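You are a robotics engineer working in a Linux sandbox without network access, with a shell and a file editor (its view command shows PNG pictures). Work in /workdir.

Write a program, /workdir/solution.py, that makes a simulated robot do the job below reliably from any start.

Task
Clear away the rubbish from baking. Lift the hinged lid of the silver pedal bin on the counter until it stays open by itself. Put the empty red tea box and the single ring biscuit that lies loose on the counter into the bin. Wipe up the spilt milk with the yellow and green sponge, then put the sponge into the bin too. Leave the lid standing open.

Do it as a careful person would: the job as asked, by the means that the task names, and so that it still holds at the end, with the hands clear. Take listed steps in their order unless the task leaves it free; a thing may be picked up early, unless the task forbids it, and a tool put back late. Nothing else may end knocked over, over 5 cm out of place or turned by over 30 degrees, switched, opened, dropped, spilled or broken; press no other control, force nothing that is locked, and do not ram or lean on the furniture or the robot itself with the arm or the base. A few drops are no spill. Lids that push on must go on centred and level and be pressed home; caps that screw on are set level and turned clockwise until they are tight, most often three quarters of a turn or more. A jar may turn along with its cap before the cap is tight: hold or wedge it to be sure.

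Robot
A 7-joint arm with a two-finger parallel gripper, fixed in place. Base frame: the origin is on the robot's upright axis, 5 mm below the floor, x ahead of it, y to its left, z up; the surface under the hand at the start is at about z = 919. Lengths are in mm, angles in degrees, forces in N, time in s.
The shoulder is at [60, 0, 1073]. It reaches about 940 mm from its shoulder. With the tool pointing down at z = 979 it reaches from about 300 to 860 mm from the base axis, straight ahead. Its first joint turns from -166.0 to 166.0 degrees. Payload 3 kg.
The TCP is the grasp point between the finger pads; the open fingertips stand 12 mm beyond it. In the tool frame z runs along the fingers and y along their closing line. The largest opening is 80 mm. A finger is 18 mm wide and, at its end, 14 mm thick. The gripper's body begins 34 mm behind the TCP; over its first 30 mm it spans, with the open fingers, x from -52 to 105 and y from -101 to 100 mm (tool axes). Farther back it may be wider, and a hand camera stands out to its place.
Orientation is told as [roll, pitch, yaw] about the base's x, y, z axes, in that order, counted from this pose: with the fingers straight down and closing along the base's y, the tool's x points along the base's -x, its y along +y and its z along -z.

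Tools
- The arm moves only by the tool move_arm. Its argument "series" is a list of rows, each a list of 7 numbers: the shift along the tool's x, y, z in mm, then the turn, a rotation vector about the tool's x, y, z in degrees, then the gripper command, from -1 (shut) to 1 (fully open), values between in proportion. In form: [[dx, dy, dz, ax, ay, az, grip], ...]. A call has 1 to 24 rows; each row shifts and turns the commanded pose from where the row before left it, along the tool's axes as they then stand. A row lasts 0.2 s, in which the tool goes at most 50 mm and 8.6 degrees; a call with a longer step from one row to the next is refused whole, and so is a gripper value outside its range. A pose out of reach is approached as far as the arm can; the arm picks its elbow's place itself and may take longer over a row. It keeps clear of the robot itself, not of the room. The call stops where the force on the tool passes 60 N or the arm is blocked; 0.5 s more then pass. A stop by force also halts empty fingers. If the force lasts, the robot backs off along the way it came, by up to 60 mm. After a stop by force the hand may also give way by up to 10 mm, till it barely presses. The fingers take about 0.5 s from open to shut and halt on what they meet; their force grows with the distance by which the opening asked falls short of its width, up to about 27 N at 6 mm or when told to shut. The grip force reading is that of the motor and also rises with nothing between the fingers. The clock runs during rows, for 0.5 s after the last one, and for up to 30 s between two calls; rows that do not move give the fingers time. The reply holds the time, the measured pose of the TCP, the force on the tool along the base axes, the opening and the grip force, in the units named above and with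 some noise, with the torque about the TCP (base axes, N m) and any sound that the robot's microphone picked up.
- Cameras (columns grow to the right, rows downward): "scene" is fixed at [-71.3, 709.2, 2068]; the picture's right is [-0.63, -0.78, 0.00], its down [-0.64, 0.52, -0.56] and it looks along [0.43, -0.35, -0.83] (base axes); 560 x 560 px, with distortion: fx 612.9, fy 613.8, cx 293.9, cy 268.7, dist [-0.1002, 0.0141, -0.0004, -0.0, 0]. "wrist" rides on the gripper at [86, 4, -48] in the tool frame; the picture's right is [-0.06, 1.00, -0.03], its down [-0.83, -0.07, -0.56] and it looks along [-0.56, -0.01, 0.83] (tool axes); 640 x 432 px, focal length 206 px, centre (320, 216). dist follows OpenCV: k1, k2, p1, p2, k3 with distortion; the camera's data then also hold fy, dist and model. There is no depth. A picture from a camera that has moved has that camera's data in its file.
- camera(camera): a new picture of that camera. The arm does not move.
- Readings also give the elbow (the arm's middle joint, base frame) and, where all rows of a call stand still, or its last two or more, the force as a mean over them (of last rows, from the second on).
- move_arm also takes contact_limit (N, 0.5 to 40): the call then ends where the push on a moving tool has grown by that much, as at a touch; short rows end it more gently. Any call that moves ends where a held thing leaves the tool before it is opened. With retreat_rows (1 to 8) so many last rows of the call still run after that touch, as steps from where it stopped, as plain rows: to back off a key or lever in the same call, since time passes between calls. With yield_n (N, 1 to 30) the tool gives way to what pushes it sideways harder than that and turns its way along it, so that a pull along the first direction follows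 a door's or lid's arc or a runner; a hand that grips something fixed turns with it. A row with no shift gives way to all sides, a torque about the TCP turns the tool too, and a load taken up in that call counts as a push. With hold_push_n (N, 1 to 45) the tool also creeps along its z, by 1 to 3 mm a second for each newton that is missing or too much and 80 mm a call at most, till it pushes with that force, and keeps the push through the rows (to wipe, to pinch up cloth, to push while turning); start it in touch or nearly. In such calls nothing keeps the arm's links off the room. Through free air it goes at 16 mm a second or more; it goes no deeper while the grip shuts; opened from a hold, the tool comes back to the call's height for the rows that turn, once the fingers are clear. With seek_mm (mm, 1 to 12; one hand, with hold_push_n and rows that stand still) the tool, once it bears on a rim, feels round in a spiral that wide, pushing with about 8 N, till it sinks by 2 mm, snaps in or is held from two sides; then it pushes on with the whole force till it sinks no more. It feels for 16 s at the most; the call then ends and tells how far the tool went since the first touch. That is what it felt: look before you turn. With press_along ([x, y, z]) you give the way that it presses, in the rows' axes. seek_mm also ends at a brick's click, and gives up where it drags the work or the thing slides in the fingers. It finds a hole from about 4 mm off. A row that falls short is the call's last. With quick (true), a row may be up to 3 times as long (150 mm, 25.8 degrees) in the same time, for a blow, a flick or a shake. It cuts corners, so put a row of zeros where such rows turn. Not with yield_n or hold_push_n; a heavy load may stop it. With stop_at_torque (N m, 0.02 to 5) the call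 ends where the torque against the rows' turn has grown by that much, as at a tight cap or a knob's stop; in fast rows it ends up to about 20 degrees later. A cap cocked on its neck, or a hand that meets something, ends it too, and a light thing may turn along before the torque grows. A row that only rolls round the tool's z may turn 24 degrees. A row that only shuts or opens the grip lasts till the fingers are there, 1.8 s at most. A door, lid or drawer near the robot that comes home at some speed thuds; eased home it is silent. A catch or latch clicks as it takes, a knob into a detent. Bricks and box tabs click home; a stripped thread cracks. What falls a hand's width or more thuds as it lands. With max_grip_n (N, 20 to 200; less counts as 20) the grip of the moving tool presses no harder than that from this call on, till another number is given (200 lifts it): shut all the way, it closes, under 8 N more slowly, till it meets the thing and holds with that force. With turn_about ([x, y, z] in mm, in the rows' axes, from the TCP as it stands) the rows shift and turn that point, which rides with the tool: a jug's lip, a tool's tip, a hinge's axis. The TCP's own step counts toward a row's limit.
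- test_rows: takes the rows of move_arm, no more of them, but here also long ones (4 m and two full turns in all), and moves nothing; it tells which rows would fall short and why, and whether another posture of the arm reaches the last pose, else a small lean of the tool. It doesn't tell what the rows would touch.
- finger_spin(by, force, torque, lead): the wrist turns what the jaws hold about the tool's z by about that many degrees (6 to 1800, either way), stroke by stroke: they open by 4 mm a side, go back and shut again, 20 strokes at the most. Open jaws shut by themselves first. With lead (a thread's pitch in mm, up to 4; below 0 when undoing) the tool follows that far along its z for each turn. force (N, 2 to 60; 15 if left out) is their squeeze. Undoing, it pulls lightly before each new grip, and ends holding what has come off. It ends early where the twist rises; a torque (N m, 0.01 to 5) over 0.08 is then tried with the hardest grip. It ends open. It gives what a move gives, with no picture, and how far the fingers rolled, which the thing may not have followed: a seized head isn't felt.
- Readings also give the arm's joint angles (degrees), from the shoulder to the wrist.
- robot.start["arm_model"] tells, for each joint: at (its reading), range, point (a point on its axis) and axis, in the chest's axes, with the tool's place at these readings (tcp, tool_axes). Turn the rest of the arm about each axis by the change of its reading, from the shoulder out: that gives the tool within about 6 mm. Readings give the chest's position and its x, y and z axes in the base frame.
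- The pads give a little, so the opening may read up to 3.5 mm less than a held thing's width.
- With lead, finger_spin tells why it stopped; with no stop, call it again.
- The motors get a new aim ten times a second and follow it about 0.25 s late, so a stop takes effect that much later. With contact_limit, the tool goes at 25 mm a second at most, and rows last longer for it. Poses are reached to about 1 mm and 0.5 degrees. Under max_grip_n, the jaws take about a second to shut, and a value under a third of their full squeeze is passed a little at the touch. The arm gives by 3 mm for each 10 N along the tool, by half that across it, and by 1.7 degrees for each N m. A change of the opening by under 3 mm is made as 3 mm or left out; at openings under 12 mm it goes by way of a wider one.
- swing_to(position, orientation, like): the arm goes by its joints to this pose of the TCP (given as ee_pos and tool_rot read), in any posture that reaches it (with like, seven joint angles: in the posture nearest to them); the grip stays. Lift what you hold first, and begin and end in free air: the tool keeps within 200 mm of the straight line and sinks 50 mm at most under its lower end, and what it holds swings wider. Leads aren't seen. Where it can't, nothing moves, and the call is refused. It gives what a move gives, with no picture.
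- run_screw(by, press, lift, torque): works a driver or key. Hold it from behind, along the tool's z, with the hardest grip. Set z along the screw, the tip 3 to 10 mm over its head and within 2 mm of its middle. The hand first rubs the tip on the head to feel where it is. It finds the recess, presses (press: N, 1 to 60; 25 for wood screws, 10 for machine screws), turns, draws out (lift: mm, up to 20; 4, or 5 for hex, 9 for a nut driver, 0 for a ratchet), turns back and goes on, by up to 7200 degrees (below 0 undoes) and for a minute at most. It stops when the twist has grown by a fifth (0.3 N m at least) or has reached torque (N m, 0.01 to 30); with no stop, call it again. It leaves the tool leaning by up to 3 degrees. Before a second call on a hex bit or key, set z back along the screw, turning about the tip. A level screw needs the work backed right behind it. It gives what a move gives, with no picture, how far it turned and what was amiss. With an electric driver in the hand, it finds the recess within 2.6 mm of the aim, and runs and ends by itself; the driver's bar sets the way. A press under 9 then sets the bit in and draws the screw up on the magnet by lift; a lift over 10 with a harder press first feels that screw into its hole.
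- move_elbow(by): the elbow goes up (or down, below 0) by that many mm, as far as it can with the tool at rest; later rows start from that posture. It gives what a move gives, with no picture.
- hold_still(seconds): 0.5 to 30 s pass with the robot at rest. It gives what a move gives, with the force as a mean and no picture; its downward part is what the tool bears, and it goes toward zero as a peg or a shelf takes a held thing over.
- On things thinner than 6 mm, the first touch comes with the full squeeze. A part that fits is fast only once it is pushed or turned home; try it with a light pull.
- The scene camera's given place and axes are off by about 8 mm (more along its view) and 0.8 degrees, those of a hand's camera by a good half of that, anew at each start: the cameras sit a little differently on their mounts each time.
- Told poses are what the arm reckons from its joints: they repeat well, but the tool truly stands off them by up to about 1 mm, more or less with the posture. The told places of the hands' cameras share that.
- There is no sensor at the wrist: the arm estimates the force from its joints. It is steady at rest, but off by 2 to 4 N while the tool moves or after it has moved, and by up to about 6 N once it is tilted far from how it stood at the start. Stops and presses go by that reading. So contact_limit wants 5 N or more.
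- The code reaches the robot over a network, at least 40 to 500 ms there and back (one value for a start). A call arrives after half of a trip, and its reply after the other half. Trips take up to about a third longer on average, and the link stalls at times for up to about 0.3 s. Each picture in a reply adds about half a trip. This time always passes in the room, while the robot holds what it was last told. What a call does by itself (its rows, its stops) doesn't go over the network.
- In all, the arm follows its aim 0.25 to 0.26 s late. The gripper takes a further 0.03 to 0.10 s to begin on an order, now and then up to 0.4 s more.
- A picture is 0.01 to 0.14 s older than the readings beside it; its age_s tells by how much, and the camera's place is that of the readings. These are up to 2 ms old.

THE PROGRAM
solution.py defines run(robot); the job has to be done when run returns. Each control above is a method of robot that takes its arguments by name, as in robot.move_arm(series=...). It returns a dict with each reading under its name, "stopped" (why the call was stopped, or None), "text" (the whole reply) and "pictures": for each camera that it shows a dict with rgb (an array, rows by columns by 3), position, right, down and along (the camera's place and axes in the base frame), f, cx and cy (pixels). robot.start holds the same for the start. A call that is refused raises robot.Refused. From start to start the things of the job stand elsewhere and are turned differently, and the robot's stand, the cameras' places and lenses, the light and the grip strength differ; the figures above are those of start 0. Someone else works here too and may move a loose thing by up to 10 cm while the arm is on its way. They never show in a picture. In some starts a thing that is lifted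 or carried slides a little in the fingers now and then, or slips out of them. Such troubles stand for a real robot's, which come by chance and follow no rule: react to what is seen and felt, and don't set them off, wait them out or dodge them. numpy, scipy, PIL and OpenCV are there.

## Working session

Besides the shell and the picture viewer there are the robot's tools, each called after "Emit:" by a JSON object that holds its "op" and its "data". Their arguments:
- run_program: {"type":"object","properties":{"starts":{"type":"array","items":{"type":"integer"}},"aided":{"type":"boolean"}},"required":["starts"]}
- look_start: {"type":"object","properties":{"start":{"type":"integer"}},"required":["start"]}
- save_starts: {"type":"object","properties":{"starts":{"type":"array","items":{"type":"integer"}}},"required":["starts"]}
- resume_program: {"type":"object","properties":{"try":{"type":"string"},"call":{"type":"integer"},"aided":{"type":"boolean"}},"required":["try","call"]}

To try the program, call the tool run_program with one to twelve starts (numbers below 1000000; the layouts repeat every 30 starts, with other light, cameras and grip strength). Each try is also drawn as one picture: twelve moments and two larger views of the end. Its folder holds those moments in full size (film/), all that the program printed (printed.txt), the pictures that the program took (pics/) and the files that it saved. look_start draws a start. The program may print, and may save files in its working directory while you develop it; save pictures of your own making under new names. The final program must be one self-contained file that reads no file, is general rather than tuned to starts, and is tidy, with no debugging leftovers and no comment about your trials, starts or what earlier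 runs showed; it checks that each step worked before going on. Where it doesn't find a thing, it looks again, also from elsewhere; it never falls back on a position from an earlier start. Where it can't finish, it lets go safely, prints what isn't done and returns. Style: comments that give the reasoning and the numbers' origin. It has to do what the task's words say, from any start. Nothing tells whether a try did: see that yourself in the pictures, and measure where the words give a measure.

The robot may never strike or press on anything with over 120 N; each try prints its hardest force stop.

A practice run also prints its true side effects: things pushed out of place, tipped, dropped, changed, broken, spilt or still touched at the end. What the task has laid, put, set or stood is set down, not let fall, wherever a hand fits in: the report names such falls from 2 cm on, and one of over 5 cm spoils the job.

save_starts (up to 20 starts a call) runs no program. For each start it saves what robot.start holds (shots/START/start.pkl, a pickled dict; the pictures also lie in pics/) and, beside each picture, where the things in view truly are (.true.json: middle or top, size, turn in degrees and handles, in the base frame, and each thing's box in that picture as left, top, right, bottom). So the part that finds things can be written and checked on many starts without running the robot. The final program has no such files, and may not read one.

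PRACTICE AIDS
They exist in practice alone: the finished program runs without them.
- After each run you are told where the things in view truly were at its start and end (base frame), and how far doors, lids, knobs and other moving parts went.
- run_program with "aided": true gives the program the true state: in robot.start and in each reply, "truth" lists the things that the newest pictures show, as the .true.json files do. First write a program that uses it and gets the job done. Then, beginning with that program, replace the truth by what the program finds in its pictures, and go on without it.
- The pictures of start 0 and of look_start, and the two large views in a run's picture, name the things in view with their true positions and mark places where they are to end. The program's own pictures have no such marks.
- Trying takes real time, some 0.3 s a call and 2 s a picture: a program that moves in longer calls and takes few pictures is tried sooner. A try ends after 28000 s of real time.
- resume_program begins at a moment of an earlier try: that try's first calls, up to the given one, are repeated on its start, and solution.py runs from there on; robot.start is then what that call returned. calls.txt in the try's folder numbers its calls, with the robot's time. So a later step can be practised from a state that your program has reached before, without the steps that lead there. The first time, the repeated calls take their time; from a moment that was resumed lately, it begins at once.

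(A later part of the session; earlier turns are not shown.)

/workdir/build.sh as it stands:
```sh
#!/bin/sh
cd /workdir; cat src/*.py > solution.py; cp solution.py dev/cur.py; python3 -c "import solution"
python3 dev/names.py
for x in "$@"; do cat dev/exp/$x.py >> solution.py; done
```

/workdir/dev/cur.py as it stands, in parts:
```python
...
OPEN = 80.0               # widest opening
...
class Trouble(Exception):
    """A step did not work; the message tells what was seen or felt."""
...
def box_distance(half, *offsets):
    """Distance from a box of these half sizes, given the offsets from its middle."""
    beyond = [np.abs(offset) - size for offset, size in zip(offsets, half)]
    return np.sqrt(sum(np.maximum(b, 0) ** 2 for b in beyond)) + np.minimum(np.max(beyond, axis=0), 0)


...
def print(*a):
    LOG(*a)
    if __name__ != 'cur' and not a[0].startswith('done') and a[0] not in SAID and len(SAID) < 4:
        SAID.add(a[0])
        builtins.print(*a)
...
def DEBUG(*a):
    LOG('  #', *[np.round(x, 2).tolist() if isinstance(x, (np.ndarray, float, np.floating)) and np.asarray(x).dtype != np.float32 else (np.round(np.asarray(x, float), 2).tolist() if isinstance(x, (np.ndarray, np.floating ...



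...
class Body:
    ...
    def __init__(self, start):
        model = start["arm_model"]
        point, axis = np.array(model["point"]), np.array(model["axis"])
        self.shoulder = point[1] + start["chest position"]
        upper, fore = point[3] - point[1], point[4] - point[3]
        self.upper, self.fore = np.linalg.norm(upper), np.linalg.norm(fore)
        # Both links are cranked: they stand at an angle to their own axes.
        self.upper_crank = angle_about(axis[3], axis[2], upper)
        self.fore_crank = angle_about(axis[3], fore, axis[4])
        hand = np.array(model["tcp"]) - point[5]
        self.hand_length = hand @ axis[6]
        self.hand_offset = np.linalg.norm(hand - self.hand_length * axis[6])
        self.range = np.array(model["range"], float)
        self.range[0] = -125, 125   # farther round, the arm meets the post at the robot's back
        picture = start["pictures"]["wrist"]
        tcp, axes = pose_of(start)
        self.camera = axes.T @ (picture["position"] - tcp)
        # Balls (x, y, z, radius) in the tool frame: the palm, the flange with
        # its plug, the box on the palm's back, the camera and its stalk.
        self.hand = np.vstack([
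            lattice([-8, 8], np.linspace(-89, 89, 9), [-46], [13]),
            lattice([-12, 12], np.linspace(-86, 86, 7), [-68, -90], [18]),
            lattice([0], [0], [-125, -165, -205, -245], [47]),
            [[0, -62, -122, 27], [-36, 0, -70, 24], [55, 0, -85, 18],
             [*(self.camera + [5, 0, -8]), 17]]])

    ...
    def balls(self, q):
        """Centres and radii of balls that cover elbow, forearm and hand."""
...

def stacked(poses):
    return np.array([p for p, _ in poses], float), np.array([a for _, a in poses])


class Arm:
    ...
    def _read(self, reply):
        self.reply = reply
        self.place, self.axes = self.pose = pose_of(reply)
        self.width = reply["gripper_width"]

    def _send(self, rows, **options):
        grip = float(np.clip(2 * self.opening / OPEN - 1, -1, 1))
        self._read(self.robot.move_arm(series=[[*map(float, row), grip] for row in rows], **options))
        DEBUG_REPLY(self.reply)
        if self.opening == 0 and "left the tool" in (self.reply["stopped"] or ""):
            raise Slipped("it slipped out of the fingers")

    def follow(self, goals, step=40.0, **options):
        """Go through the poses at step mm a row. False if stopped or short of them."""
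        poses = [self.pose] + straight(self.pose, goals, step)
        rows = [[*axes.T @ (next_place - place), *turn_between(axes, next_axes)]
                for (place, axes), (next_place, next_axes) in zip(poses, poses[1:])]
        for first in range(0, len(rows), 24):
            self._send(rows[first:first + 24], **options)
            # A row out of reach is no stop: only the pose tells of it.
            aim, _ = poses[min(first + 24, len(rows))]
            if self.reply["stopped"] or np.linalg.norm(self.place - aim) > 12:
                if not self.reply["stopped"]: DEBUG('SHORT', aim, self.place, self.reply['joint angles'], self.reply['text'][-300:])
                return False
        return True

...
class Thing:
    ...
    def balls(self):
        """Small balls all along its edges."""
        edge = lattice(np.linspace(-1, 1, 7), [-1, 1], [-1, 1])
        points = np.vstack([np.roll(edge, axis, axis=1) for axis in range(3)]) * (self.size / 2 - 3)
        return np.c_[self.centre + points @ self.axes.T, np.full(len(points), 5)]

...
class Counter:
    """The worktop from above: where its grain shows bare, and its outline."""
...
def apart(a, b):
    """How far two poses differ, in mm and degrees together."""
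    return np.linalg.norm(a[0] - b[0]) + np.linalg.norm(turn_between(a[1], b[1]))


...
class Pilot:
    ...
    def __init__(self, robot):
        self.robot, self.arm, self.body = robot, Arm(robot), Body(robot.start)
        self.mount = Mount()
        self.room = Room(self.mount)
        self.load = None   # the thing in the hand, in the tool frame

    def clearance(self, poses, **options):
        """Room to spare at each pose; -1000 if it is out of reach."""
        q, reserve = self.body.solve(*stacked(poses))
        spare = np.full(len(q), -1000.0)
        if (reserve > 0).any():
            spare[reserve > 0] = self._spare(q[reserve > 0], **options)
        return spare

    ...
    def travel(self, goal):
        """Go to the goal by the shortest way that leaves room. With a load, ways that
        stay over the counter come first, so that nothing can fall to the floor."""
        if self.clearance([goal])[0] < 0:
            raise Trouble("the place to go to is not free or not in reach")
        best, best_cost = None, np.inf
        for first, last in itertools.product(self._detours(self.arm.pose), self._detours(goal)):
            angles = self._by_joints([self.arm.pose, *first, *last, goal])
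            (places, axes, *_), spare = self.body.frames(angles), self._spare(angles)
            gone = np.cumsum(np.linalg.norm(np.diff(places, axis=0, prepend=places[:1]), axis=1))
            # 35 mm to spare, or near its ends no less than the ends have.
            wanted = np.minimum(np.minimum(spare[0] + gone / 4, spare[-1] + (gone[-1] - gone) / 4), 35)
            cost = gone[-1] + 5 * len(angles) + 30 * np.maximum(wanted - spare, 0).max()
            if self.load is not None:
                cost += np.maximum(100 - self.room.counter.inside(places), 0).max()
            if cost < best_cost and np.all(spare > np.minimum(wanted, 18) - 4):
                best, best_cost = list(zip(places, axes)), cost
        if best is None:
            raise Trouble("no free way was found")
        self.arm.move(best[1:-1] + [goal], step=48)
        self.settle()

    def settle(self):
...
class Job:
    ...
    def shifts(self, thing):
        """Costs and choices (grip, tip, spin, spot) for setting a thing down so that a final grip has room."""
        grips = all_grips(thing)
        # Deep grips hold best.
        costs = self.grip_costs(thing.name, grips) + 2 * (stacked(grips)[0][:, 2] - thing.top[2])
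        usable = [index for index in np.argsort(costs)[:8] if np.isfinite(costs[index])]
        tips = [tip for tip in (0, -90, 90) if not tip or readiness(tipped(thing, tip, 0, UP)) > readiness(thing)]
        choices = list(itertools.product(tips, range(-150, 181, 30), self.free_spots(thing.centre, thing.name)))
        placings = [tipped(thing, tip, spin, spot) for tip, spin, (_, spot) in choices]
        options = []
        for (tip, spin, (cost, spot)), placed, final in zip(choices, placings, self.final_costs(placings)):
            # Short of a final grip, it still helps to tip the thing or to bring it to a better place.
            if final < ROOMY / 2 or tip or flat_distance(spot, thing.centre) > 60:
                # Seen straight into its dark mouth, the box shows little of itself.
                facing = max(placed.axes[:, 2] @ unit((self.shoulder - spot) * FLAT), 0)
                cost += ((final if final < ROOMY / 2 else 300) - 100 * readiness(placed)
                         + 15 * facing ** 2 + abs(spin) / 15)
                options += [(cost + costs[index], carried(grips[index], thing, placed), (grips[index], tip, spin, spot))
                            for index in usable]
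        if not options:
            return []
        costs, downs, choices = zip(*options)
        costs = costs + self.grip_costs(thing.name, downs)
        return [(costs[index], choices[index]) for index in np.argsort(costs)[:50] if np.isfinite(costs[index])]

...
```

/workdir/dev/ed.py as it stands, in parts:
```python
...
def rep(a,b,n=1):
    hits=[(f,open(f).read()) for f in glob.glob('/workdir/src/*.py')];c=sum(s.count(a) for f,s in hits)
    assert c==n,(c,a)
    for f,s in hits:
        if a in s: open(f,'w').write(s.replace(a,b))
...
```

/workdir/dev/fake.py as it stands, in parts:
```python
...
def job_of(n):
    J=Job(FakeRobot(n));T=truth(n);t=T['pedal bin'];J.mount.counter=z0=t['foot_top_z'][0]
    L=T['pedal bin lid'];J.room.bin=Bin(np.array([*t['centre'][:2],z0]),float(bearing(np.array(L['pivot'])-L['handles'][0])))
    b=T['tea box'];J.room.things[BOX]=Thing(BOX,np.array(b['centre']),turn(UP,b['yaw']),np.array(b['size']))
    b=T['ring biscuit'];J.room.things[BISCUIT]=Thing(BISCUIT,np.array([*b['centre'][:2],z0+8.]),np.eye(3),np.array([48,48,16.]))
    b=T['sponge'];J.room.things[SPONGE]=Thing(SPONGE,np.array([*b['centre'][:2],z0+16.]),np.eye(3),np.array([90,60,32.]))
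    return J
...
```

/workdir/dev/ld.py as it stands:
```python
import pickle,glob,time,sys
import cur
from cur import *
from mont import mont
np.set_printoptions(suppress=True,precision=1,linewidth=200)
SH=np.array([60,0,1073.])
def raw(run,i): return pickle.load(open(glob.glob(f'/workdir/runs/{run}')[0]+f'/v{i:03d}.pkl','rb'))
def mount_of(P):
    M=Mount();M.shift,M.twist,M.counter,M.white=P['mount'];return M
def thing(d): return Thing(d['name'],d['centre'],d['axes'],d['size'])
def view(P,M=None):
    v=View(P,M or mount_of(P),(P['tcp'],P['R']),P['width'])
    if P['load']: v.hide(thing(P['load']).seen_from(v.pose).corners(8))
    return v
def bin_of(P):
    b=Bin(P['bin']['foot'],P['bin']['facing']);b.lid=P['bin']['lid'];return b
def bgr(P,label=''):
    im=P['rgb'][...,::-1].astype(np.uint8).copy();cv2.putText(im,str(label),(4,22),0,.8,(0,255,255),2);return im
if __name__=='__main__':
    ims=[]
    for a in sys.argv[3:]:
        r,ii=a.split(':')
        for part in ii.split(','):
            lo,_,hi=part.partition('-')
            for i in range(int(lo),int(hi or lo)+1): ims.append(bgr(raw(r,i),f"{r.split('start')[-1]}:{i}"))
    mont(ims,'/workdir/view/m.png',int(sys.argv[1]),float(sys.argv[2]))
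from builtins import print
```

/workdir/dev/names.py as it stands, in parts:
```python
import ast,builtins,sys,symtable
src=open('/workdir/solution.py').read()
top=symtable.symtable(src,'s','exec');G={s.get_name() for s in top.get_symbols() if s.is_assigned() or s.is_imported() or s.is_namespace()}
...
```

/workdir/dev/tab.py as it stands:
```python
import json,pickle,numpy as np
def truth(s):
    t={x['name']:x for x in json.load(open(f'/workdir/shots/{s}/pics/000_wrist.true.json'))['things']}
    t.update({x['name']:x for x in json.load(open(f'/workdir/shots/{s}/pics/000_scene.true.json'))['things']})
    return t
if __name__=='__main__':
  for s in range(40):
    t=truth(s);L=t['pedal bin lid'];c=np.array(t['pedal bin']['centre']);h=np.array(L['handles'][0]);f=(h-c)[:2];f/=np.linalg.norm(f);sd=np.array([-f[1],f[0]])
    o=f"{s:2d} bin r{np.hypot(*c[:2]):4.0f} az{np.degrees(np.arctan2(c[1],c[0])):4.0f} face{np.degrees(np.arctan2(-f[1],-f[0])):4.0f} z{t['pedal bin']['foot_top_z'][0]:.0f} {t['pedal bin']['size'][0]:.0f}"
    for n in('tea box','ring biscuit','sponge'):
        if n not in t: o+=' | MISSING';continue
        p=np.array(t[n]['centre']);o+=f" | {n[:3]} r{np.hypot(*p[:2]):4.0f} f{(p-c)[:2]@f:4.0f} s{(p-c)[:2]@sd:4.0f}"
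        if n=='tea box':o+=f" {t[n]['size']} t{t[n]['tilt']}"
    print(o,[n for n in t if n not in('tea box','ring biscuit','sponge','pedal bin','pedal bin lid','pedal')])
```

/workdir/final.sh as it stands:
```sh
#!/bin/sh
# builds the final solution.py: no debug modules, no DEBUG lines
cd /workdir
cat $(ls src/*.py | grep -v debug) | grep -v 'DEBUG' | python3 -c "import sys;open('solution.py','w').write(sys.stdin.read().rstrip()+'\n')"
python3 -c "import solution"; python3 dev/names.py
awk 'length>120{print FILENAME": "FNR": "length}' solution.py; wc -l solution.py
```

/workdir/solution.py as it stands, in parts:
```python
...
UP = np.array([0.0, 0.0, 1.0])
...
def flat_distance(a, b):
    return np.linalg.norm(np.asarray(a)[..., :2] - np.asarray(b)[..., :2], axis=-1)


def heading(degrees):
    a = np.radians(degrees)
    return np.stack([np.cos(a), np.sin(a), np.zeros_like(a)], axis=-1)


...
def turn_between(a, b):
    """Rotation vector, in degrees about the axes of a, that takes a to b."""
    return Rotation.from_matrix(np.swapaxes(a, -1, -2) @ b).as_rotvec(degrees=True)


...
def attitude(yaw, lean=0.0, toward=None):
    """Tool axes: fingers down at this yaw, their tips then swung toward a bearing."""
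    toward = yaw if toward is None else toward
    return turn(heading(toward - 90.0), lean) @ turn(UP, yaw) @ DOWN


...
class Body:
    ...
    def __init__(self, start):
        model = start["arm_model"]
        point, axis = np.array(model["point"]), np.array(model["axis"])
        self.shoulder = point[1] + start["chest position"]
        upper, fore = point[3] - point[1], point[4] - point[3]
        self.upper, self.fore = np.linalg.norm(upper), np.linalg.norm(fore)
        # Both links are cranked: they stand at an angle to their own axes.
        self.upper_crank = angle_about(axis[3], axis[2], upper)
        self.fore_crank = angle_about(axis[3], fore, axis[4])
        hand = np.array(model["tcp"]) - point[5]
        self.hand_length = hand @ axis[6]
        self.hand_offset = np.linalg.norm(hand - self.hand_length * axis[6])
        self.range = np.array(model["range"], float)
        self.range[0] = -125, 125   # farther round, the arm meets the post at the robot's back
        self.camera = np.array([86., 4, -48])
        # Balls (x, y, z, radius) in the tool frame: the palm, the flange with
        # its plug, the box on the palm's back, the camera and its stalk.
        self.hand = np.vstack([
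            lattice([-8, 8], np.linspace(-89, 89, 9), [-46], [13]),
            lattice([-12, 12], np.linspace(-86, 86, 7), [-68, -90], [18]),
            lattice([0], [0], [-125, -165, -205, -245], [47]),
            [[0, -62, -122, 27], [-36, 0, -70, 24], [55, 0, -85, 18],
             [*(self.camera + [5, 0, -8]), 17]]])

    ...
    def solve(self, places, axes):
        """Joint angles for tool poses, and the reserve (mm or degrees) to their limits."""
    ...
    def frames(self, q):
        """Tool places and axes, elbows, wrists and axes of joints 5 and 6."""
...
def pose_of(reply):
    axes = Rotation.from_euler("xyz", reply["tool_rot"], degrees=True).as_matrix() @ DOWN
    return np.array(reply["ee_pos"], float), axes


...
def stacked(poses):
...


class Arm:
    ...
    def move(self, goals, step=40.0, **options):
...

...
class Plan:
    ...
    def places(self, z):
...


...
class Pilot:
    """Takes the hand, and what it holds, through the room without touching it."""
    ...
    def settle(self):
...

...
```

Emit:
{"op": "resume_program", "data": {"try": "056_start147", "call": 25}}

```text
start 147: the program ran to its end; ended at 76 s after 21 calls; force stops 0; side effects: sponge was laid on the spill, not wiped over it; picture: runs/059_start147/film.png
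truly, at the start (base frame, mm): pedal bin lid middle [55.0, 661.0, 1287.0], turned to -0.0 degrees (shut 0.0, open 94.0); ring biscuit middle [458.0, 476.0, 930.0], turned 153.0 degrees; pedal bin middle [55.0, 662.0, 1096.0], turned -14.0 degrees; tea box middle [660.0, 435.0, 964.0], turned -131.0 degrees; sponge middle [283.0, 353.0, 940.0]
truly, at the end (base frame, mm): pedal bin lid middle [55.0, 661.0, 1287.0], turned to -0.0 degrees (shut 0.0, open 94.0); ring biscuit middle [458.0, 476.0, 930.0], turned 153.0 degrees; pedal bin middle [55.0, 662.0, 1096.0], turned -14.0 degrees; tea box middle [660.0, 435.0, 964.0], turned -131.0 degrees; sponge middle [283.0, 353.0, 940.0]
truly, parts that move: pedal bin lid turns from 0 (shut) to 94 (open) degrees: -0 at the start, -0 to -0 on the way, -0 at the end
48 [] 17 98.0 0.15 ['every row is in reach', 'pictures'] every row is in reach
48 [   9.  484. 1327.] 18 100.0 0.11 ['every row is in reach', 'pictures'] every row is in reach
48 [   9.  484. 1467.] 18 102.0 0.14 ['every row is in reach', 'pictures'] every row is in reach
48 [ -13.  398. 1327.] 22 108.0 0.14 ['would fall short', 'pictures'] would fall short: row 13, 14, 15, 16 (row 13: the arm would meet the robot's body; short by 4.0 mm and 1.0 degrees; another posture of the arm reaches the last pose)
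48 [  18.  398. 1169.] 24 98.0 0.12 ['every row is in reach', 'pictures'] every row is in reach
48 [  18.  398. 1419.] 18 98.0 0.11 ['every row is in reach', 'pictures'] every row is in reach
48 [ 255.  439. 1419.] 26 98.0 0.11 ['every row is in reach', 'pictures'] every row is in reach
55 [] 18 96.0 0.09 ['every row is in reach', 'pictures'] every row is in reach
55 [   9.  484. 1327.] 19 99.0 0.11 ['every row is in reach', 'pictures'] every row is in reach
55 [   9.  484. 1467.] 19 102.0 0.14 ['every row is in reach', 'pictures'] every row is in reach
55 [ -15.  389. 1316.] 24 108.0 0.16 ['would fall short', 'pictures'] would fall short: row 13, 14, 15, 16, 17 (row 13: the arm would meet the robot's body; short by 13.0 mm and 2.0 degrees; another posture of the arm reaches the last pose)
55 [  18.  398. 1169.] 25 96.0 0.1 ['every row is in reach', 'pictures'] every row is in reach
55 [  18.  398. 1419.] 18 96.0 0.11 ['every row is in reach', 'pictures'] every row is in reach
55 [ 255.  439. 1419.] 27 96.0 0.12 ['every row is in reach', 'pictures'] every row is in reach
65 [] 18 93.0 0.1 ['every row is in reach', 'pictures'] every row is in reach
65 [   9.  484. 1327.] 20 96.0 0.1 ['every row is in reach', 'pictures'] every row is in reach
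65 [   9.  484. 1467.] 19 100.0 0.11 ['every row is in reach', 'pictures'] every row is in reach
65 [ -18.  379. 1298.] 28 107.0 0.17 ['would fall short', 'pictures'] would fall short: row 12, 13, 14, 15, 16, 17 (row 12: the arm would meet the robot's body; short by 28.0 mm and 5.0 degrees; another posture of the arm reaches the last pose)
65 [  18.  398. 1169.] 29 96.0 0.11 ['every row is in reach', 'pictures'] every row is in reach
65 [  18.  398. 1419.] 19 96.0 0.12 ['every row is in reach', 'pictures'] every row is in reach
65 [ 255.  439. 1419.] 27 93.0 0.11 ['every row is in reach', 'pictures'] every row is in reach
```

```bash
cd /workdir; cat > dev/exp/posture.py <<'E'


def run(robot):
    import builtins, re
    say = builtins.print
    p = Pilot(robot)
    p.arm.move([(p.body.shoulder + 480 * heading(60.) + 350 * UP, attitude(60., 0))])
    p.settle()
    say(p.arm.reply['joint angles'])
    rng = np.random.default_rng(0)
    q0, _ = p.body.solve(*stacked([p.arm.pose]))
    out = []
    while len(out) < 500:
        q = np.array([[70, rng.uniform(-50, 45), 0, rng.uniform(60, 155), rng.uniform(-70, 70), rng.uniform(20, 130), rng.uniform(-100, 100)]])
        places, axes, *_ = p.body.frames(q)
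        if places[0, 2] < 930 or axes[0, 2, 2] > -0.3 or p.body.solve(places, axes)[1][0] < 0 or flat_distance(places[0], p.body.shoulder) < 280:
            continue
        q1 = q.copy(); q1[0, 0] = 150
        ang = np.vstack([np.linspace(q0[0], q[0], 8)[1:], np.linspace(q[0], q1[0], 21)[4:]])
        places, axes, *_ = p.body.frames(ang)
        poses = [p.arm.pose] + list(zip(places, axes))
        rows = [[*map(float, [*a.T @ (n - pl), *turn_between(a, na)]), 1.0] for (pl, a), (n, na) in zip(poses, poses[1:])]
        r = robot.test_rows(series=rows)
        m = re.search(r'row (\d+)', r['text'])
        out.append((ang, int(m.group(1)) - 1 if m else None, r['text']))
    pickle.dump(out, open('probe.pkl', 'wb'))
E
./build.sh posture; python3 - <<'E'
s=open('/workdir/solution.py').read()
s=s.replace('''        picture = start["pictures"]["wrist"]
        tcp, axes = pose_of(start)
        self.camera = axes.T @ (picture["position"] - tcp)''','''        self.camera = np.array([86., 4, -48])''')
open('/workdir/solution.py','w').write(s)
E
```

```text
(no output)
```

Emit:
{"op": "resume_program", "data": {"try": "056_start147", "call": 25}}

```text
start 147: the program ran to its end; ended at 106 s after 501 calls; force stops 0; side effects: sponge was laid on the spill, not wiped over it; picture: runs/060_start147/film.png
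truly, at the start (base frame, mm): pedal bin lid middle [55.0, 661.0, 1287.0], turned to -0.0 degrees (shut 0.0, open 94.0); ring biscuit middle [458.0, 476.0, 930.0], turned 153.0 degrees; pedal bin middle [55.0, 662.0, 1096.0], turned -14.0 degrees; tea box middle [660.0, 435.0, 964.0], turned -131.0 degrees; sponge middle [283.0, 353.0, 940.0]
truly, at the end (base frame, mm): pedal bin lid middle [55.0, 661.0, 1287.0], turned to -0.0 degrees (shut 0.0, open 94.0); ring biscuit middle [458.0, 476.0, 930.0], turned 153.0 degrees; pedal bin middle [55.0, 662.0, 1096.0], turned -14.0 degrees; tea box middle [660.0, 435.0, 964.0], turned -131.0 degrees; sponge middle [283.0, 353.0, 940.0]
truly, parts that move: pedal bin lid turns from 0 (shut) to 94 (open) degrees: -0 at the start, -0 to -0 on the way, -0 at the end
[96.6, -0.6, -36.3, 64.9, -0.2, 115.3, 0.4]
```

```bash
cd /workdir/dev; cat > t61.py <<'E'
from fake import *
import matplotlib; matplotlib.use('Agg'); import matplotlib.pyplot as plt
J=job_of(27);B=J.pilot.body
out=pickle.load(open('../runs/060_start147/probe.pkl','rb'))
import collections,re
print(collections.Counter(re.sub(r'[\d., ]+',' ',t.split('(')[1].split(';')[0]) if '(' in t else t for _,_,t in out))
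R=[]
for ang,i,t in out:
    if i is None or 'body' not in t: continue
    q=ang[i];pl,ax,el,wr,fo,pa=[x[0] for x in B.frames(q[None])]
    R.append([*q,*wr,*pl])
R=np.array(R)
f,a=plt.subplots(1,3,figsize=(15,5))
s=a[0].scatter(R[:,7],R[:,8],c=R[:,9]);plt.colorbar(s);a[0].set_title('wrist xy, z');a[0].grid()
s=a[1].scatter(R[:,1],R[:,0],c=R[:,3]);plt.colorbar(s);a[1].set_title('q1 vs q2, q4');a[1].grid()
s=a[2].scatter(np.hypot(R[:,7]-60,R[:,8]),R[:,0],c=R[:,9]);plt.colorbar(s);a[2].set_title('q1 vs radius, z');a[2].grid()
plt.tight_layout();plt.savefig('../view/v.png',dpi=70)
E
python3 t61.py
```

```text
Traceback (most recent call last):
  File "/workdir/dev/t61.py", line 2, in <module>
    import matplotlib; matplotlib.use('Agg'); import matplotlib.pyplot as plt
    ^^^^^^^^^^^^^^^^^
ModuleNotFoundError: No module named 'matplotlib'
```

```bash
cd /workdir/dev; cat > t61.py <<'E'
from fake import *
J=job_of(27);B=J.pilot.body
out=pickle.load(open('../runs/060_start147/probe.pkl','rb'))
import collections,re
print(collections.Counter(re.sub(r'[\d., ]+',' ',t.split('(')[1].split(';')[0]) if '(' in t else t for _,_,t in out))
R=[]
for ang,i,t in out:
    if i is None: continue
    q=ang[i];pl,ax,el,wr,fo,pa=[x[0] for x in B.frames(q[None])]
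    R.append([*q,*wr,*pl,'body' in t,i])
R=np.array(R)
np.set_printoptions(linewidth=200,suppress=True)
print(R[np.argsort(R[:,0])[:25]].round().astype(int))
rad=np.hypot(R[:,7]-60,R[:,8])
for lo in range(150,700,50):
    s=(rad>=lo)&(rad<lo+50)
    print(lo,s.sum(),[ (z,np.percentile(R[t,0],[0,50]).round().tolist()) for z in (1100,1300,1450,1600) for t in [s&(R[:,9]>z)&(R[:,9]<={1100:1300,1300:1450,1450:1600,1600:2000}[z])] if t.any()])
E
python3 t61.py
```

```text
Counter({"row : the arm would meet the robot's body": 382, 'every row is in reach': 118})
[[  86  -38    0  116   70  123  -84   76  226 1533 -133  217 1449    1    7]
 [  86  -44    0  112  -39   97   64   71  162 1579  215  273 1447    1    7]
 [  86  -38    0  104   39   98  -26   73  185 1607  -55  318 1479    1    7]
 [  86  -48    0  128   68  113   -1   73  183 1492 -135  210 1410    1    7]
 [  90  -39    0  101   27  108   32   60  164 1624  -42  276 1458    1    8]
 [  90  -21    0   86   51  117    2   60  279 1635 -114  325 1500    1    8]
 [  90  -19    0   75   69  121  -42   60  242 1685 -148  262 1601    1    8]
 [  94  -42    0   99   58   84  -28   51  123 1643 -125  260 1618    1    9]
 [  94  -40    0  115   55   91   19   45  213 1545 -134  311 1450    1    9]
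 [  94  -45    0  126   65   92  -53   46  203 1497 -151  282 1421    1    9]
 [  94  -41    0  118   13   52   98   45  210 1533    7  424 1475    1    9]
 [  94  -22    0   79   45  105  -22   44  235 1674 -120  335 1557    1    9]
 [  98  -37    0  114   38  114   72   27  234 1537 -116  248 1364    1   10]
 [  98  -43    0  111  -47  109  -95   36  170 1581  188  265 1445    1   10]
 [  98  -50    0  123   37   56   71   38  156 1528  -65  352 1488    1   10]
 [  98  -34    0   98   57   82   16   33  196 1626 -149  322 1586    1   10]
 [  98  -39    0  124   45  112  -16   26  239 1488 -135  235 1331    1   10]
 [  98  -35    0  105  -47   81   -9   29  219 1588  147  392 1506    1   10]
 [  98  -31    0   93  -47   83  -25   31  206 1638  149  386 1572    1   10]
 [  98  -44    0  119   44   60  -10   34  188 1538  -87  372 1491    1   10]
 [  98  -33    0   97  -61  100  -82   32  202 1627  209  320 1555    1   10]
 [  98  -30    0  104  -13   74   87   23  262 1568   36  446 1440    1   10]
 [ 102  -13    0   92   56  120   32  -16  358 1559 -198  320 1432    1   11]
 [ 102   -2    0   68   -7   52    6  -21  380 1623  -54  602 1604    1   11]
 [ 102  -26    0   89    9  107  -12    9  239 1639  -48  348 1450    1   11]]
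150 20 [(1450, [86.0, 98.0]), (1600, [86.0, 106.0])]
200 35 [(1300, [114.0, 122.0]), (1450, [86.0, 100.0]), (1600, [90.0, 102.0])]
250 57 [(1100, [114.0, 118.0]), (1300, [106.0, 118.0]), (1450, [98.0, 108.0]), (1600, [90.0, 106.0])]
300 63 [(1100, [110.0, 120.0]), (1300, [106.0, 122.0]), (1450, [102.0, 110.0]), (1600, [102.0, 106.0])]
350 53 [(1100, [122.0, 122.0]), (1300, [118.0, 122.0]), (1450, [102.0, 110.0]), (1600, [102.0, 106.0])]
400 57 [(1100, [122.0, 124.0]), (1300, [118.0, 122.0]), (1450, [106.0, 114.0]), (1600, [110.0, 112.0])]
450 52 [(1100, [122.0, 138.0]), (1300, [122.0, 130.0]), (1450, [110.0, 122.0])]
500 8 [(1300, [138.0, 138.0]), (1450, [122.0, 142.0])]
550 8 [(1300, [150.0, 150.0])]
600 17 [(1100, [150.0, 150.0]), (1300, [142.0, 146.0])]
650 5 [(1100, [146.0, 150.0])]
```

```bash
cd /workdir/dev; cat > t62.py <<'E'
from fake import *
from scipy.optimize import differential_evolution as de
J=job_of(27);B=J.pilot.body
out=pickle.load(open('../runs/060_start147/probe.pkl','rb'))
good=[];bad=[]
for ang,i,t in out:
    if i is None: good.append(ang[-1]); continue
    bad.append(ang[i]); good.append(ang[i-1])
good=np.array(good);bad=np.array(bad)
good=good[good[:,0]<=126];bad=bad[bad[:,0]<=126]
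cg,r=B.balls(good);cb,_=B.balls(bad)
def d(c,p):
    x0,y0,z0,z1=p
    return (box_distance([300,y0,(z1-z0)/2],c[...,0]-(x0-300),c[...,1],c[...,2]-(z0+z1)/2)-r).min(1)
def loss(p): return np.mean(np.minimum(np.maximum(d(cb,p),0),30))+np.mean(np.minimum(np.maximum(-d(cg,p),0),30))
s=de(loss,[(-400,0),(0,400),(900,1700),(1500,2200)],seed=0,maxiter=40,popsize=10)
print(s.x.round(),s.fun,len(good),len(bad))
print('bad',np.percentile(d(cb,s.x),[0,10,50,75,90,95,100]).round(),'good',np.percentile(d(cg,s.x),[0,5,10,25,50,90]).round())
np.set_printoptions(linewidth=200,suppress=True)
db=d(cb,s.x);o=np.argsort(bad[:,0]);o=o[db[o]>20]
print(np.c_[bad,db][o][:20].round())
E
python3 t62.py
```

```text
[ -14.   31. 1477. 1529.] 7.193855211508369 318 304
bad [-33. -10.  -1.   6.  17.  26.  65.] good [-28. -11.  -8.  -4.   1.  19.]
[[110. -36.   0.  87.  32.  83.  80.  26.]
 [110. -27.   0. 148.  57.  88.  81.  26.]
 [114. -49.   0. 153. -49.  45.  46.  65.]
 [114. -31.   0. 148. -42.  82.  19.  27.]
 [114.   7.   0.  61. -11.  81.  53.  26.]
 [118.   6.   0.  70.  13. 103.   7.  20.]
 [118. -34.   0. 146. -50.  87.   4.  29.]
 [118. -32.   0. 145. -59.  95. -45.  24.]
 [118. -39.   0. 149.  48.  69. -13.  31.]
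 [118. -26.   0. 152.  -8.  81.   1.  29.]
 [118. -36.   0. 145. -34.  20. -37.  31.]
 [118. -33.   0. 151.  42.  73.  63.  32.]
 [118. -31.   0. 149. -57.  21. -35.  26.]
 [118. -23.   0. 148. -12.  62.  22.  22.]
 [118. -34.   0. 150.  14.  70. -14.  33.]
 [118. -26.   0. 151. -63.  82.  60.  27.]
 [122. -25.   0. 150. -70.  42.  97.  23.]
 [122.   7.   0.  75.  10.  58.  52.  21.]
 [122. -48.   0. 154. -29.  71.   9.  62.]
 [122. -43.   0. 152.  10.  57.  68.  45.]]
```

```bash
cd /workdir/dev; cat ed.py; cat > e70.py <<'E'
from ed import *
rep('''def stacked(poses):''','''def rows_through(poses):
    """Shifts and turns, in the tool's own axes, from each pose to the next."""
    return [[*axes.T @ (next_place - place), *turn_between(axes, next_axes)]
            for (place, axes), (next_place, next_axes) in zip(poses, poses[1:])]


def stacked(poses):''')
rep('''    def _send(self, rows, **options):
        grip = float(np.clip(2 * self.opening / OPEN - 1, -1, 1))
        self._read(self.robot.move_arm(series=[[*map(float, row), grip] for row in rows], **options))
''','''    def _series(self, rows):
        grip = float(np.clip(2 * self.opening / OPEN - 1, -1, 1))
        return [[*map(float, row), grip] for row in rows]

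    def _send(self, rows, **options):
        self._read(self.robot.move_arm(series=self._series(rows), **options))
''')
rep('''    def follow(self, goals, step=40.0, **options):''','''    def can_follow(self, goals):
        """Whether the controller would take the arm through these poses. It knows what the
        model does not: the robot's post and head, and how the elbow gives way to them."""
        some = [goals[round(index)] for index in np.linspace(0, len(goals) - 1, min(len(goals), 24))]
        reply = self.robot.test_rows(series=self._series(rows_through([self.pose, *some])))
        if "fall short" in reply["text"]: DEBUG('TEST', reply["text"])
        return "fall short" not in reply["text"]

    def follow(self, goals, step=40.0, **options):''')
rep('''        rows = [[*axes.T @ (next_place - place), *turn_between(axes, next_axes)]
                for (place, axes), (next_place, next_axes) in zip(poses, poses[1:])]
        for first''','''        rows = rows_through(poses)
        for first''')
rep('''        self.load = None   # the thing in the hand, in the tool frame
''','''        self.load = None    # the thing in the hand, in the tool frame
        self.cut_off = []   # goals to which no way was found
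''')
rep('''        spare = np.full(len(q), -1000.0)
        if (reserve > 0).any():''','''        # A step that is begun again plans to within a few mm of its old goal; it is to choose another.
        for goal in self.cut_off:
            reserve[apart(stacked(poses), goal) < 6] = 0
        spare = np.full(len(q), -1000.0)
        if (reserve > 0).any():''')
rep('''    return np.linalg.norm(a[0] - b[0]) + np.linalg.norm(turn_between(a[1], b[1]))''',
'''    return np.linalg.norm(a[0] - b[0], axis=-1) + np.linalg.norm(turn_between(a[1], b[1]), axis=-1)''')
rep('''        best, best_cost = None, np.inf
        for first, last in''','''        options = []
        for first, last in''')
rep('''            if cost < best_cost and np.all(spare > np.minimum(wanted, 18) - 4):
                best, best_cost = list(zip(places, axes)), cost
        if best is None:
            raise Trouble("no free way was found")
        self.arm.move(best[1:-1] + [goal], step=48)
        self.settle()
''','''            if np.all(spare > np.minimum(wanted, 18) - 4):
                options.append((cost, list(zip(places, axes))[1:-1] + [goal]))
        for _, way in sorted(options, key=lambda option: option[0]):
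            if self.arm.can_follow(way):
                self.arm.move(way, step=48)
                return self.settle()
        self.cut_off.append(goal)
        raise Trouble("no free way was found")
''')
E
python3 e70.py; cd ..; ./build.sh; python3 dev/verify.py '054_start14[45689]' '055*'; cat dev/verify.py
```

```text
import glob
def rep(a,b,n=1):
    hits=[(f,open(f).read()) for f in glob.glob('/workdir/src/*.py')];c=sum(s.count(a) for f,s in hits)
    assert c==n,(c,a)
    for f,s in hits:
        if a in s: open(f,'w').write(s.replace(a,b))
def between(a,z,b):
    hits=[(f,open(f).read()) for f in glob.glob('/workdir/src/*.py')];assert sum(s.count(a) for f,s in hits)==1,a
    for f,s in hits:
        if a in s:
            i=s.index(a);j=s.index(z,i+len(a)) if z else len(s);open(f,'w').write(s[:i]+b+s[j:])
import sys,glob,json,cv2,numpy as np
rows=[];H=200
def cam(p):
    d=json.load(open(p[:-3]+'json'));return np.array(d['position']),np.array([d['right'],d['down'],d['along']]).T,d['f']
def plan(p,c):
    o,A,f=cam(p);g=np.linspace(-110,110,H);X=np.dstack([*np.meshgrid(g+c[0],g+c[1]),np.full((H,H),c[2])]);s=(X-o)@A
    return cv2.remap(cv2.imread(p),np.float32([320,216]+f*s[...,:2]/s[...,2:]),None,1)
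for r in sorted(x for p in sys.argv[1:] for x in glob.glob('/workdir/runs/'+p)):
    P=sorted(glob.glob(r+'/pics/*wrist.png'),key=lambda x:int(x.split('/')[-1].split('_')[0]))
    P=[p for p in P if not p.endswith('/000_wrist.png')]
    I=[cv2.imread(p) for p in P];dark=[np.median(i[:200,200:440])<60 for i in I]
    groups=[];g=[]
    for k,d in enumerate(dark+[False]):
        if d: g.append(k)
        elif g: groups.append(g);g=[]
    groups=[g for g in groups if len(g)>1][-2:]
    M=np.zeros((3,3));b=np.zeros(3)
    for p in P[6:10]:
        o,A,f=cam(p);d=A@[0,-np.sin(.28),np.cos(.28)];Q=np.eye(3)-np.outer(d,d);M+=Q;b+=Q@o
    c=np.linalg.solve(M,b);c[2]=915;k=groups[-1][0]
    ims=[plan(P[7],c)]+[plan(P[j],c) for j in (k-4,k-2)]+[I[g[-2]][100:300,230:410] for g in groups]
    row=np.hstack(ims);cv2.putText(row,r.split('start')[-1],(4,24),0,.9,(0,0,255),2);rows.append(row)
if len(rows)%2: rows.append(rows[0]*0)
cv2.imwrite('/workdir/view/v.png',np.vstack([np.hstack(rows[i:i+2]) for i in range(0,len(rows),2)]))
```

Emit:
{"op": "run_program", "data": {"starts": [147,162,179]}}

```text
start 147: the program ran to its end; ended at 327 s after 171 calls; force stops 0; side effects: none; picture: runs/061_start147/film.png
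truly, at the start (base frame, mm): pedal bin lid middle [55.0, 661.0, 1287.0], turned to -0.0 degrees (shut 0.0, open 94.0); ring biscuit middle [458.0, 476.0, 930.0], turned 153.0 degrees; pedal bin middle [55.0, 662.0, 1096.0], turned -14.0 degrees; tea box middle [660.0, 435.0, 964.0], turned -131.0 degrees; sponge middle [283.0, 353.0, 940.0]
truly, at the end (base frame, mm): pedal bin lid middle [90.0, 798.0, 1398.0], turned to 90.3 degrees (shut 0.0, open 94.0); pedal bin middle [55.0, 662.0, 1096.0], turned -14.0 degrees; tea box middle [48.0, 676.0, 1013.0], turned -144.0 degrees; sponge middle [48.0, 661.0, 1108.0]
truly, parts that move: pedal bin lid turns from 0 (shut) to 94 (open) degrees: -0 at the start, -0 to 90.3 on the way, 90.3 at the end; pedal turns from 0 (shut) to 6 (open) degrees: -0 at the start, -0 to -0 on the way, -0 at the end; spice drawer slides from 0 (shut) to 380 (open) mm: 0 at the start, 0 to 0 on the way, 0 at the end

start 162: the program ran to its end; ended at 331 s after 170 calls; force stops 0; side effects: none; picture: runs/061_start162/film.png
truly, at the start (base frame, mm): pedal bin lid middle [75.0, 639.0, 1273.0], turned to -0.0 degrees (shut 0.0, open 94.0); ring biscuit middle [121.0, 445.0, 916.0], turned -105.0 degrees; pedal bin middle [76.0, 640.0, 1082.0], turned -24.0 degrees; tea box middle [714.0, 426.0, 950.0], turned 20.0 degrees; sponge middle [555.0, 454.0, 926.0]
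truly, at the end (base frame, mm): pedal bin lid middle [131.0, 768.0, 1385.0], turned to 90.2 degrees (shut 0.0, open 94.0); pedal bin middle [76.0, 640.0, 1082.0], turned -24.0 degrees; sponge middle [81.0, 657.0, 1102.0]
truly, parts that move: pedal bin lid turns from 0 (shut) to 94 (open) degrees: -0 at the start, -0 to 90.2 on the way, 90.2 at the end; pedal turns from 0 (shut) to 6 (open) degrees: -0 at the start, -0 to -0 on the way, -0 at the end; spice drawer slides from 0 (shut) to 380 (open) mm: 0 at the start, 0 to 0 on the way, 0 at the end; dial turns from 0 (shut) to 355 (open) degrees: 0 at the start, 0 to 0 on the way, 0 at the end; kitchen scale tare button slides from 0 (shut) to 2 (open) mm: -0 at the start, -0 to -0 on the way, -0 at the end

start 179: the program ran to its end; ended at 372 s after 188 calls; force stops 0; side effects: none; picture: runs/061_start179/film.png
truly, at the start (base frame, mm): pedal bin lid middle [187.0, 688.0, 1285.0], turned to -0.0 degrees (shut 0.0, open 94.0); ring biscuit middle [304.0, 560.0, 928.0], turned 174.0 degrees; pedal bin middle [188.0, 688.0, 1094.0], turned -56.0 degrees; tea box middle [541.0, 214.0, 960.0], turned -131.0 degrees; sponge middle [423.0, 323.0, 938.0]
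truly, at the end (base frame, mm): pedal bin lid middle [306.0, 768.0, 1396.0], turned to 91.5 degrees (shut 0.0, open 94.0); pedal bin middle [188.0, 688.0, 1094.0], turned -56.0 degrees; sponge middle [188.0, 699.0, 1109.0]
truly, parts that move: pedal bin lid turns from 0 (shut) to 94 (open) degrees: -0 at the start, -0 to 91.5 on the way, 91.5 at the end; pedal turns from 0 (shut) to 6 (open) degrees: -0 at the start, -0 to -0 on the way, -0 at the end; spice drawer slides from 0 (shut) to 380 (open) mm: 0 at the start, 0 to 0 on the way, 0 at the end; kitchen scale tare button slides from 0 (shut) to 2 (open) mm: -0 at the start, -0 to -0 on the way, -0 at the end; dial turns from 0 (shut) to 355 (open) degrees: 0 at the start, 0 to 0 on the way, 0 at the end
```

View /workdir/view/v.png

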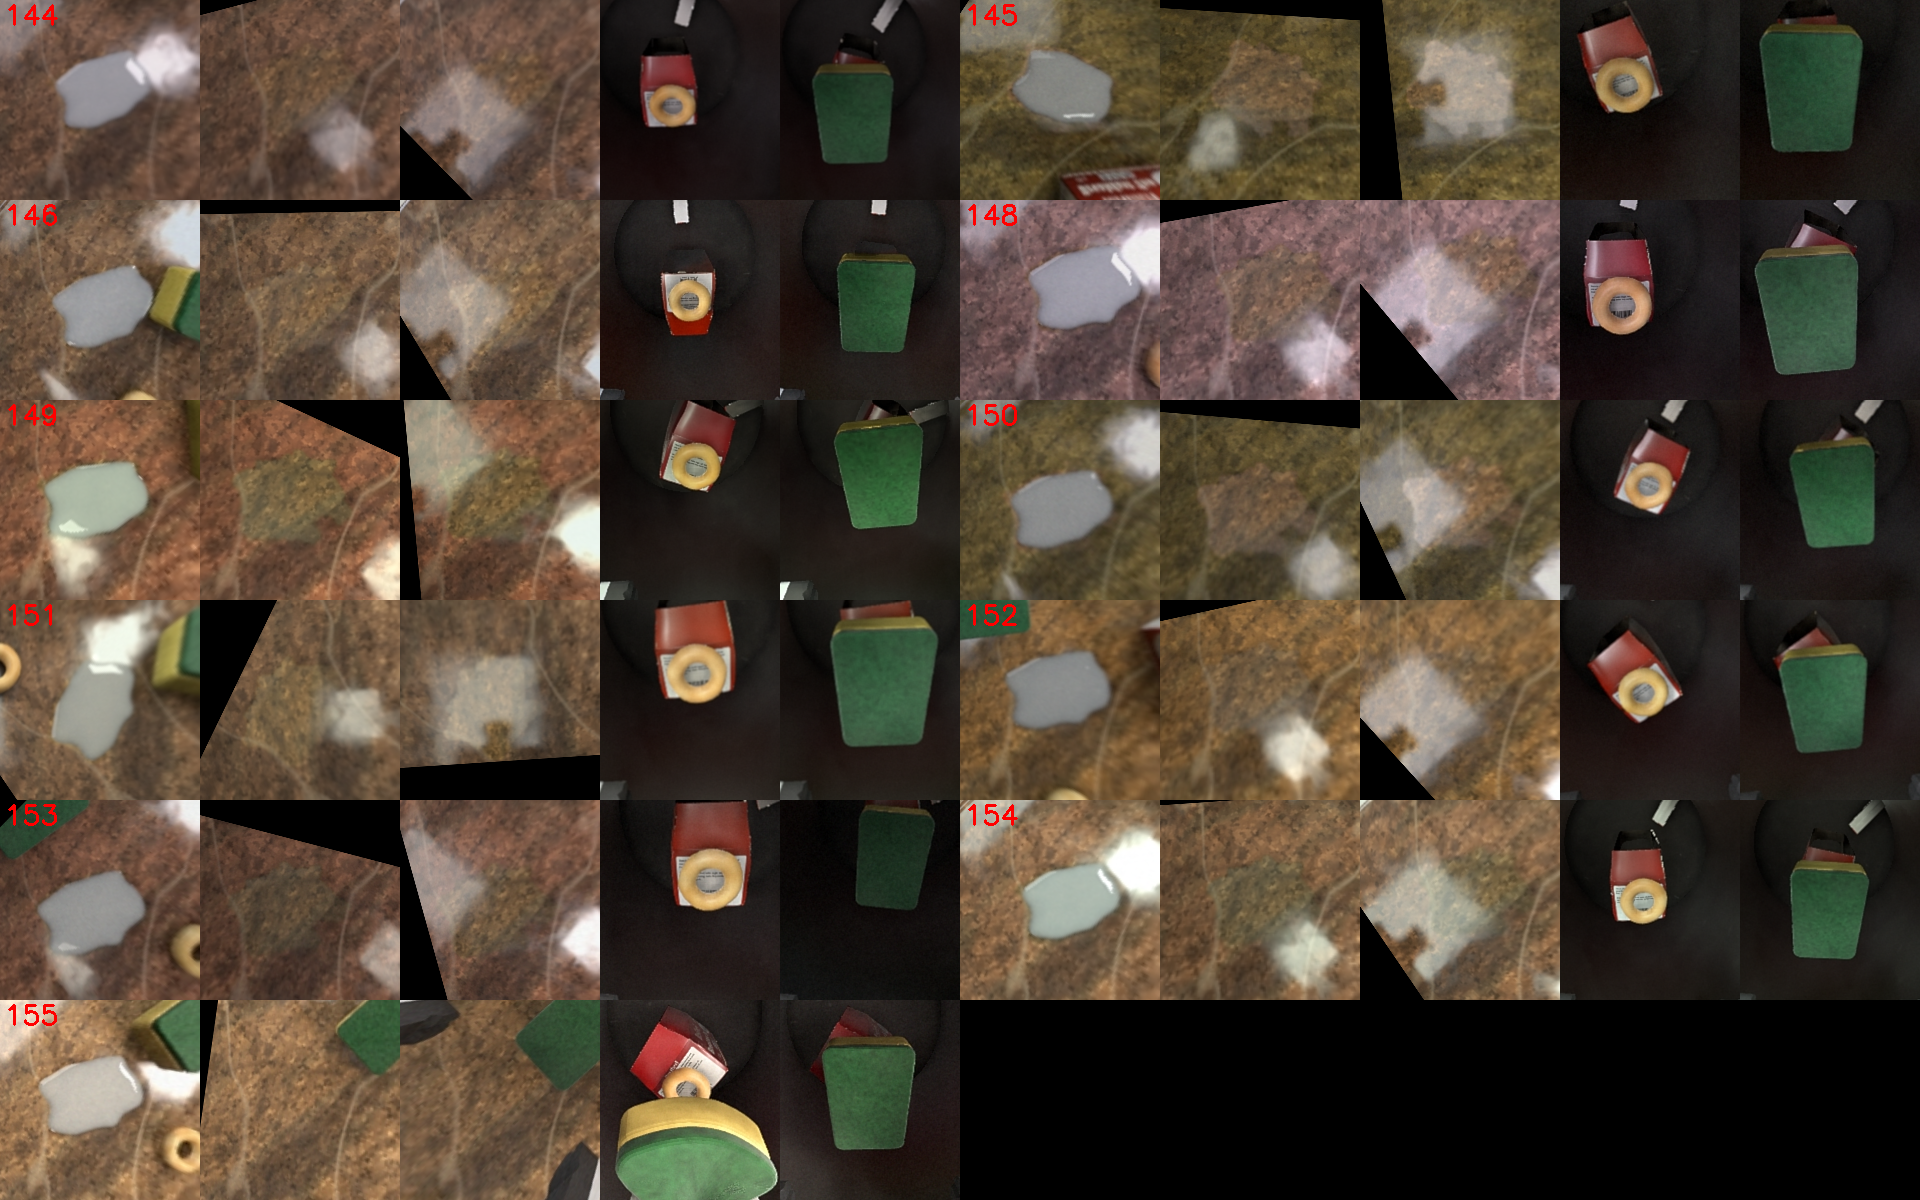

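```bash
cd /workdir; grep -H -E "TEST|SHORT|trouble| ! " runs/061*/log.txt | cut -c1-260; for f in runs/061*/log.txt; do python3 - "$f" <<'E'
import sys,re
Q=[]
for l in open(sys.argv[1]):
    r=re.match(r'  # view (\d+) [\d.]+ (\[[^\]]*\])',l)
    if r: Q.append((eval(r.group(2)),r.group(1)))
print(sys.argv[1],sorted(Q)[-3:])
E
done; python3 dev/verify.py '061*'
```

```text
runs/061_start147/log.txt:  # TEST would fall short: row 13, 14, 15, 16, 17 (row 13: the arm would meet the robot's body; short by 14.0 mm and 2.0 degrees; another posture of the arm reaches the last pose)
runs/061_start147/log.txt:  ! 142.7 [591.8, 426.4, 1043.2] 60.8 ['stopped in row 6: the force on the tool changed by as much as was asked; the commanded pose now lies on the ro']
runs/061_start162/log.txt:  ! 146.0 [694.3, 381.7, 1038.1] 64.5 ['stopped in row 6: the force on the tool changed by as much as was asked; the commanded pose now lies on the ro']
runs/061_start179/log.txt:  ! 148.4 [571.3, 204.0, 1043.9] 62.4 ['stopped in row 5: the force on the tool changed by as much as was asked; the commanded pose now lies on the ro']
runs/061_start179/log.txt:  ! 219.6 [277.7, 521.0, 942.4] 80.1 ['stopped in row 13: the force on the tool changed by as much as was asked; the commanded pose now lies on the r']
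runs/061_start147/log.txt [([111.2, 20.9, -24.9, 84.6, 9.1, 76.9, -67.4], '39'), ([111.4, 20.7, -27.1, 70.5, 9.3, 88.2, -66.5], '40'), ([130.6, -16.4, -27.8, 79.2, -11.3, 95.1, 7.2], '12')]
runs/061_start162/log.txt [([102.2, -19.7, -7.7, 87.3, -3.9, 92.3, 2.5], '12'), ([103.9, -20.2, -8.7, 88.0, -4.7, 91.7, 3.6], '42'), ([104.1, -19.7, -9.0, 87.3, -4.4, 92.3, 3.5], '11')]
runs/061_start179/log.txt [([76.6, 30.4, 4.4, 68.5, -2.4, 81.4, -28.5], '40'), ([76.6, 30.4, 4.4, 68.5, -2.4, 81.4, -28.5], '41'), ([77.5, 19.5, 3.0, 64.8, -1.4, 75.8, -29.5], '38')]
```

```bash
cd /workdir; ./final.sh; md5sum solution.py; cp solution.py dev/final_062.py
```

```text
2050 solution.py
cfb4a8e972e6820f0a6372c8c5e24044  solution.py
```

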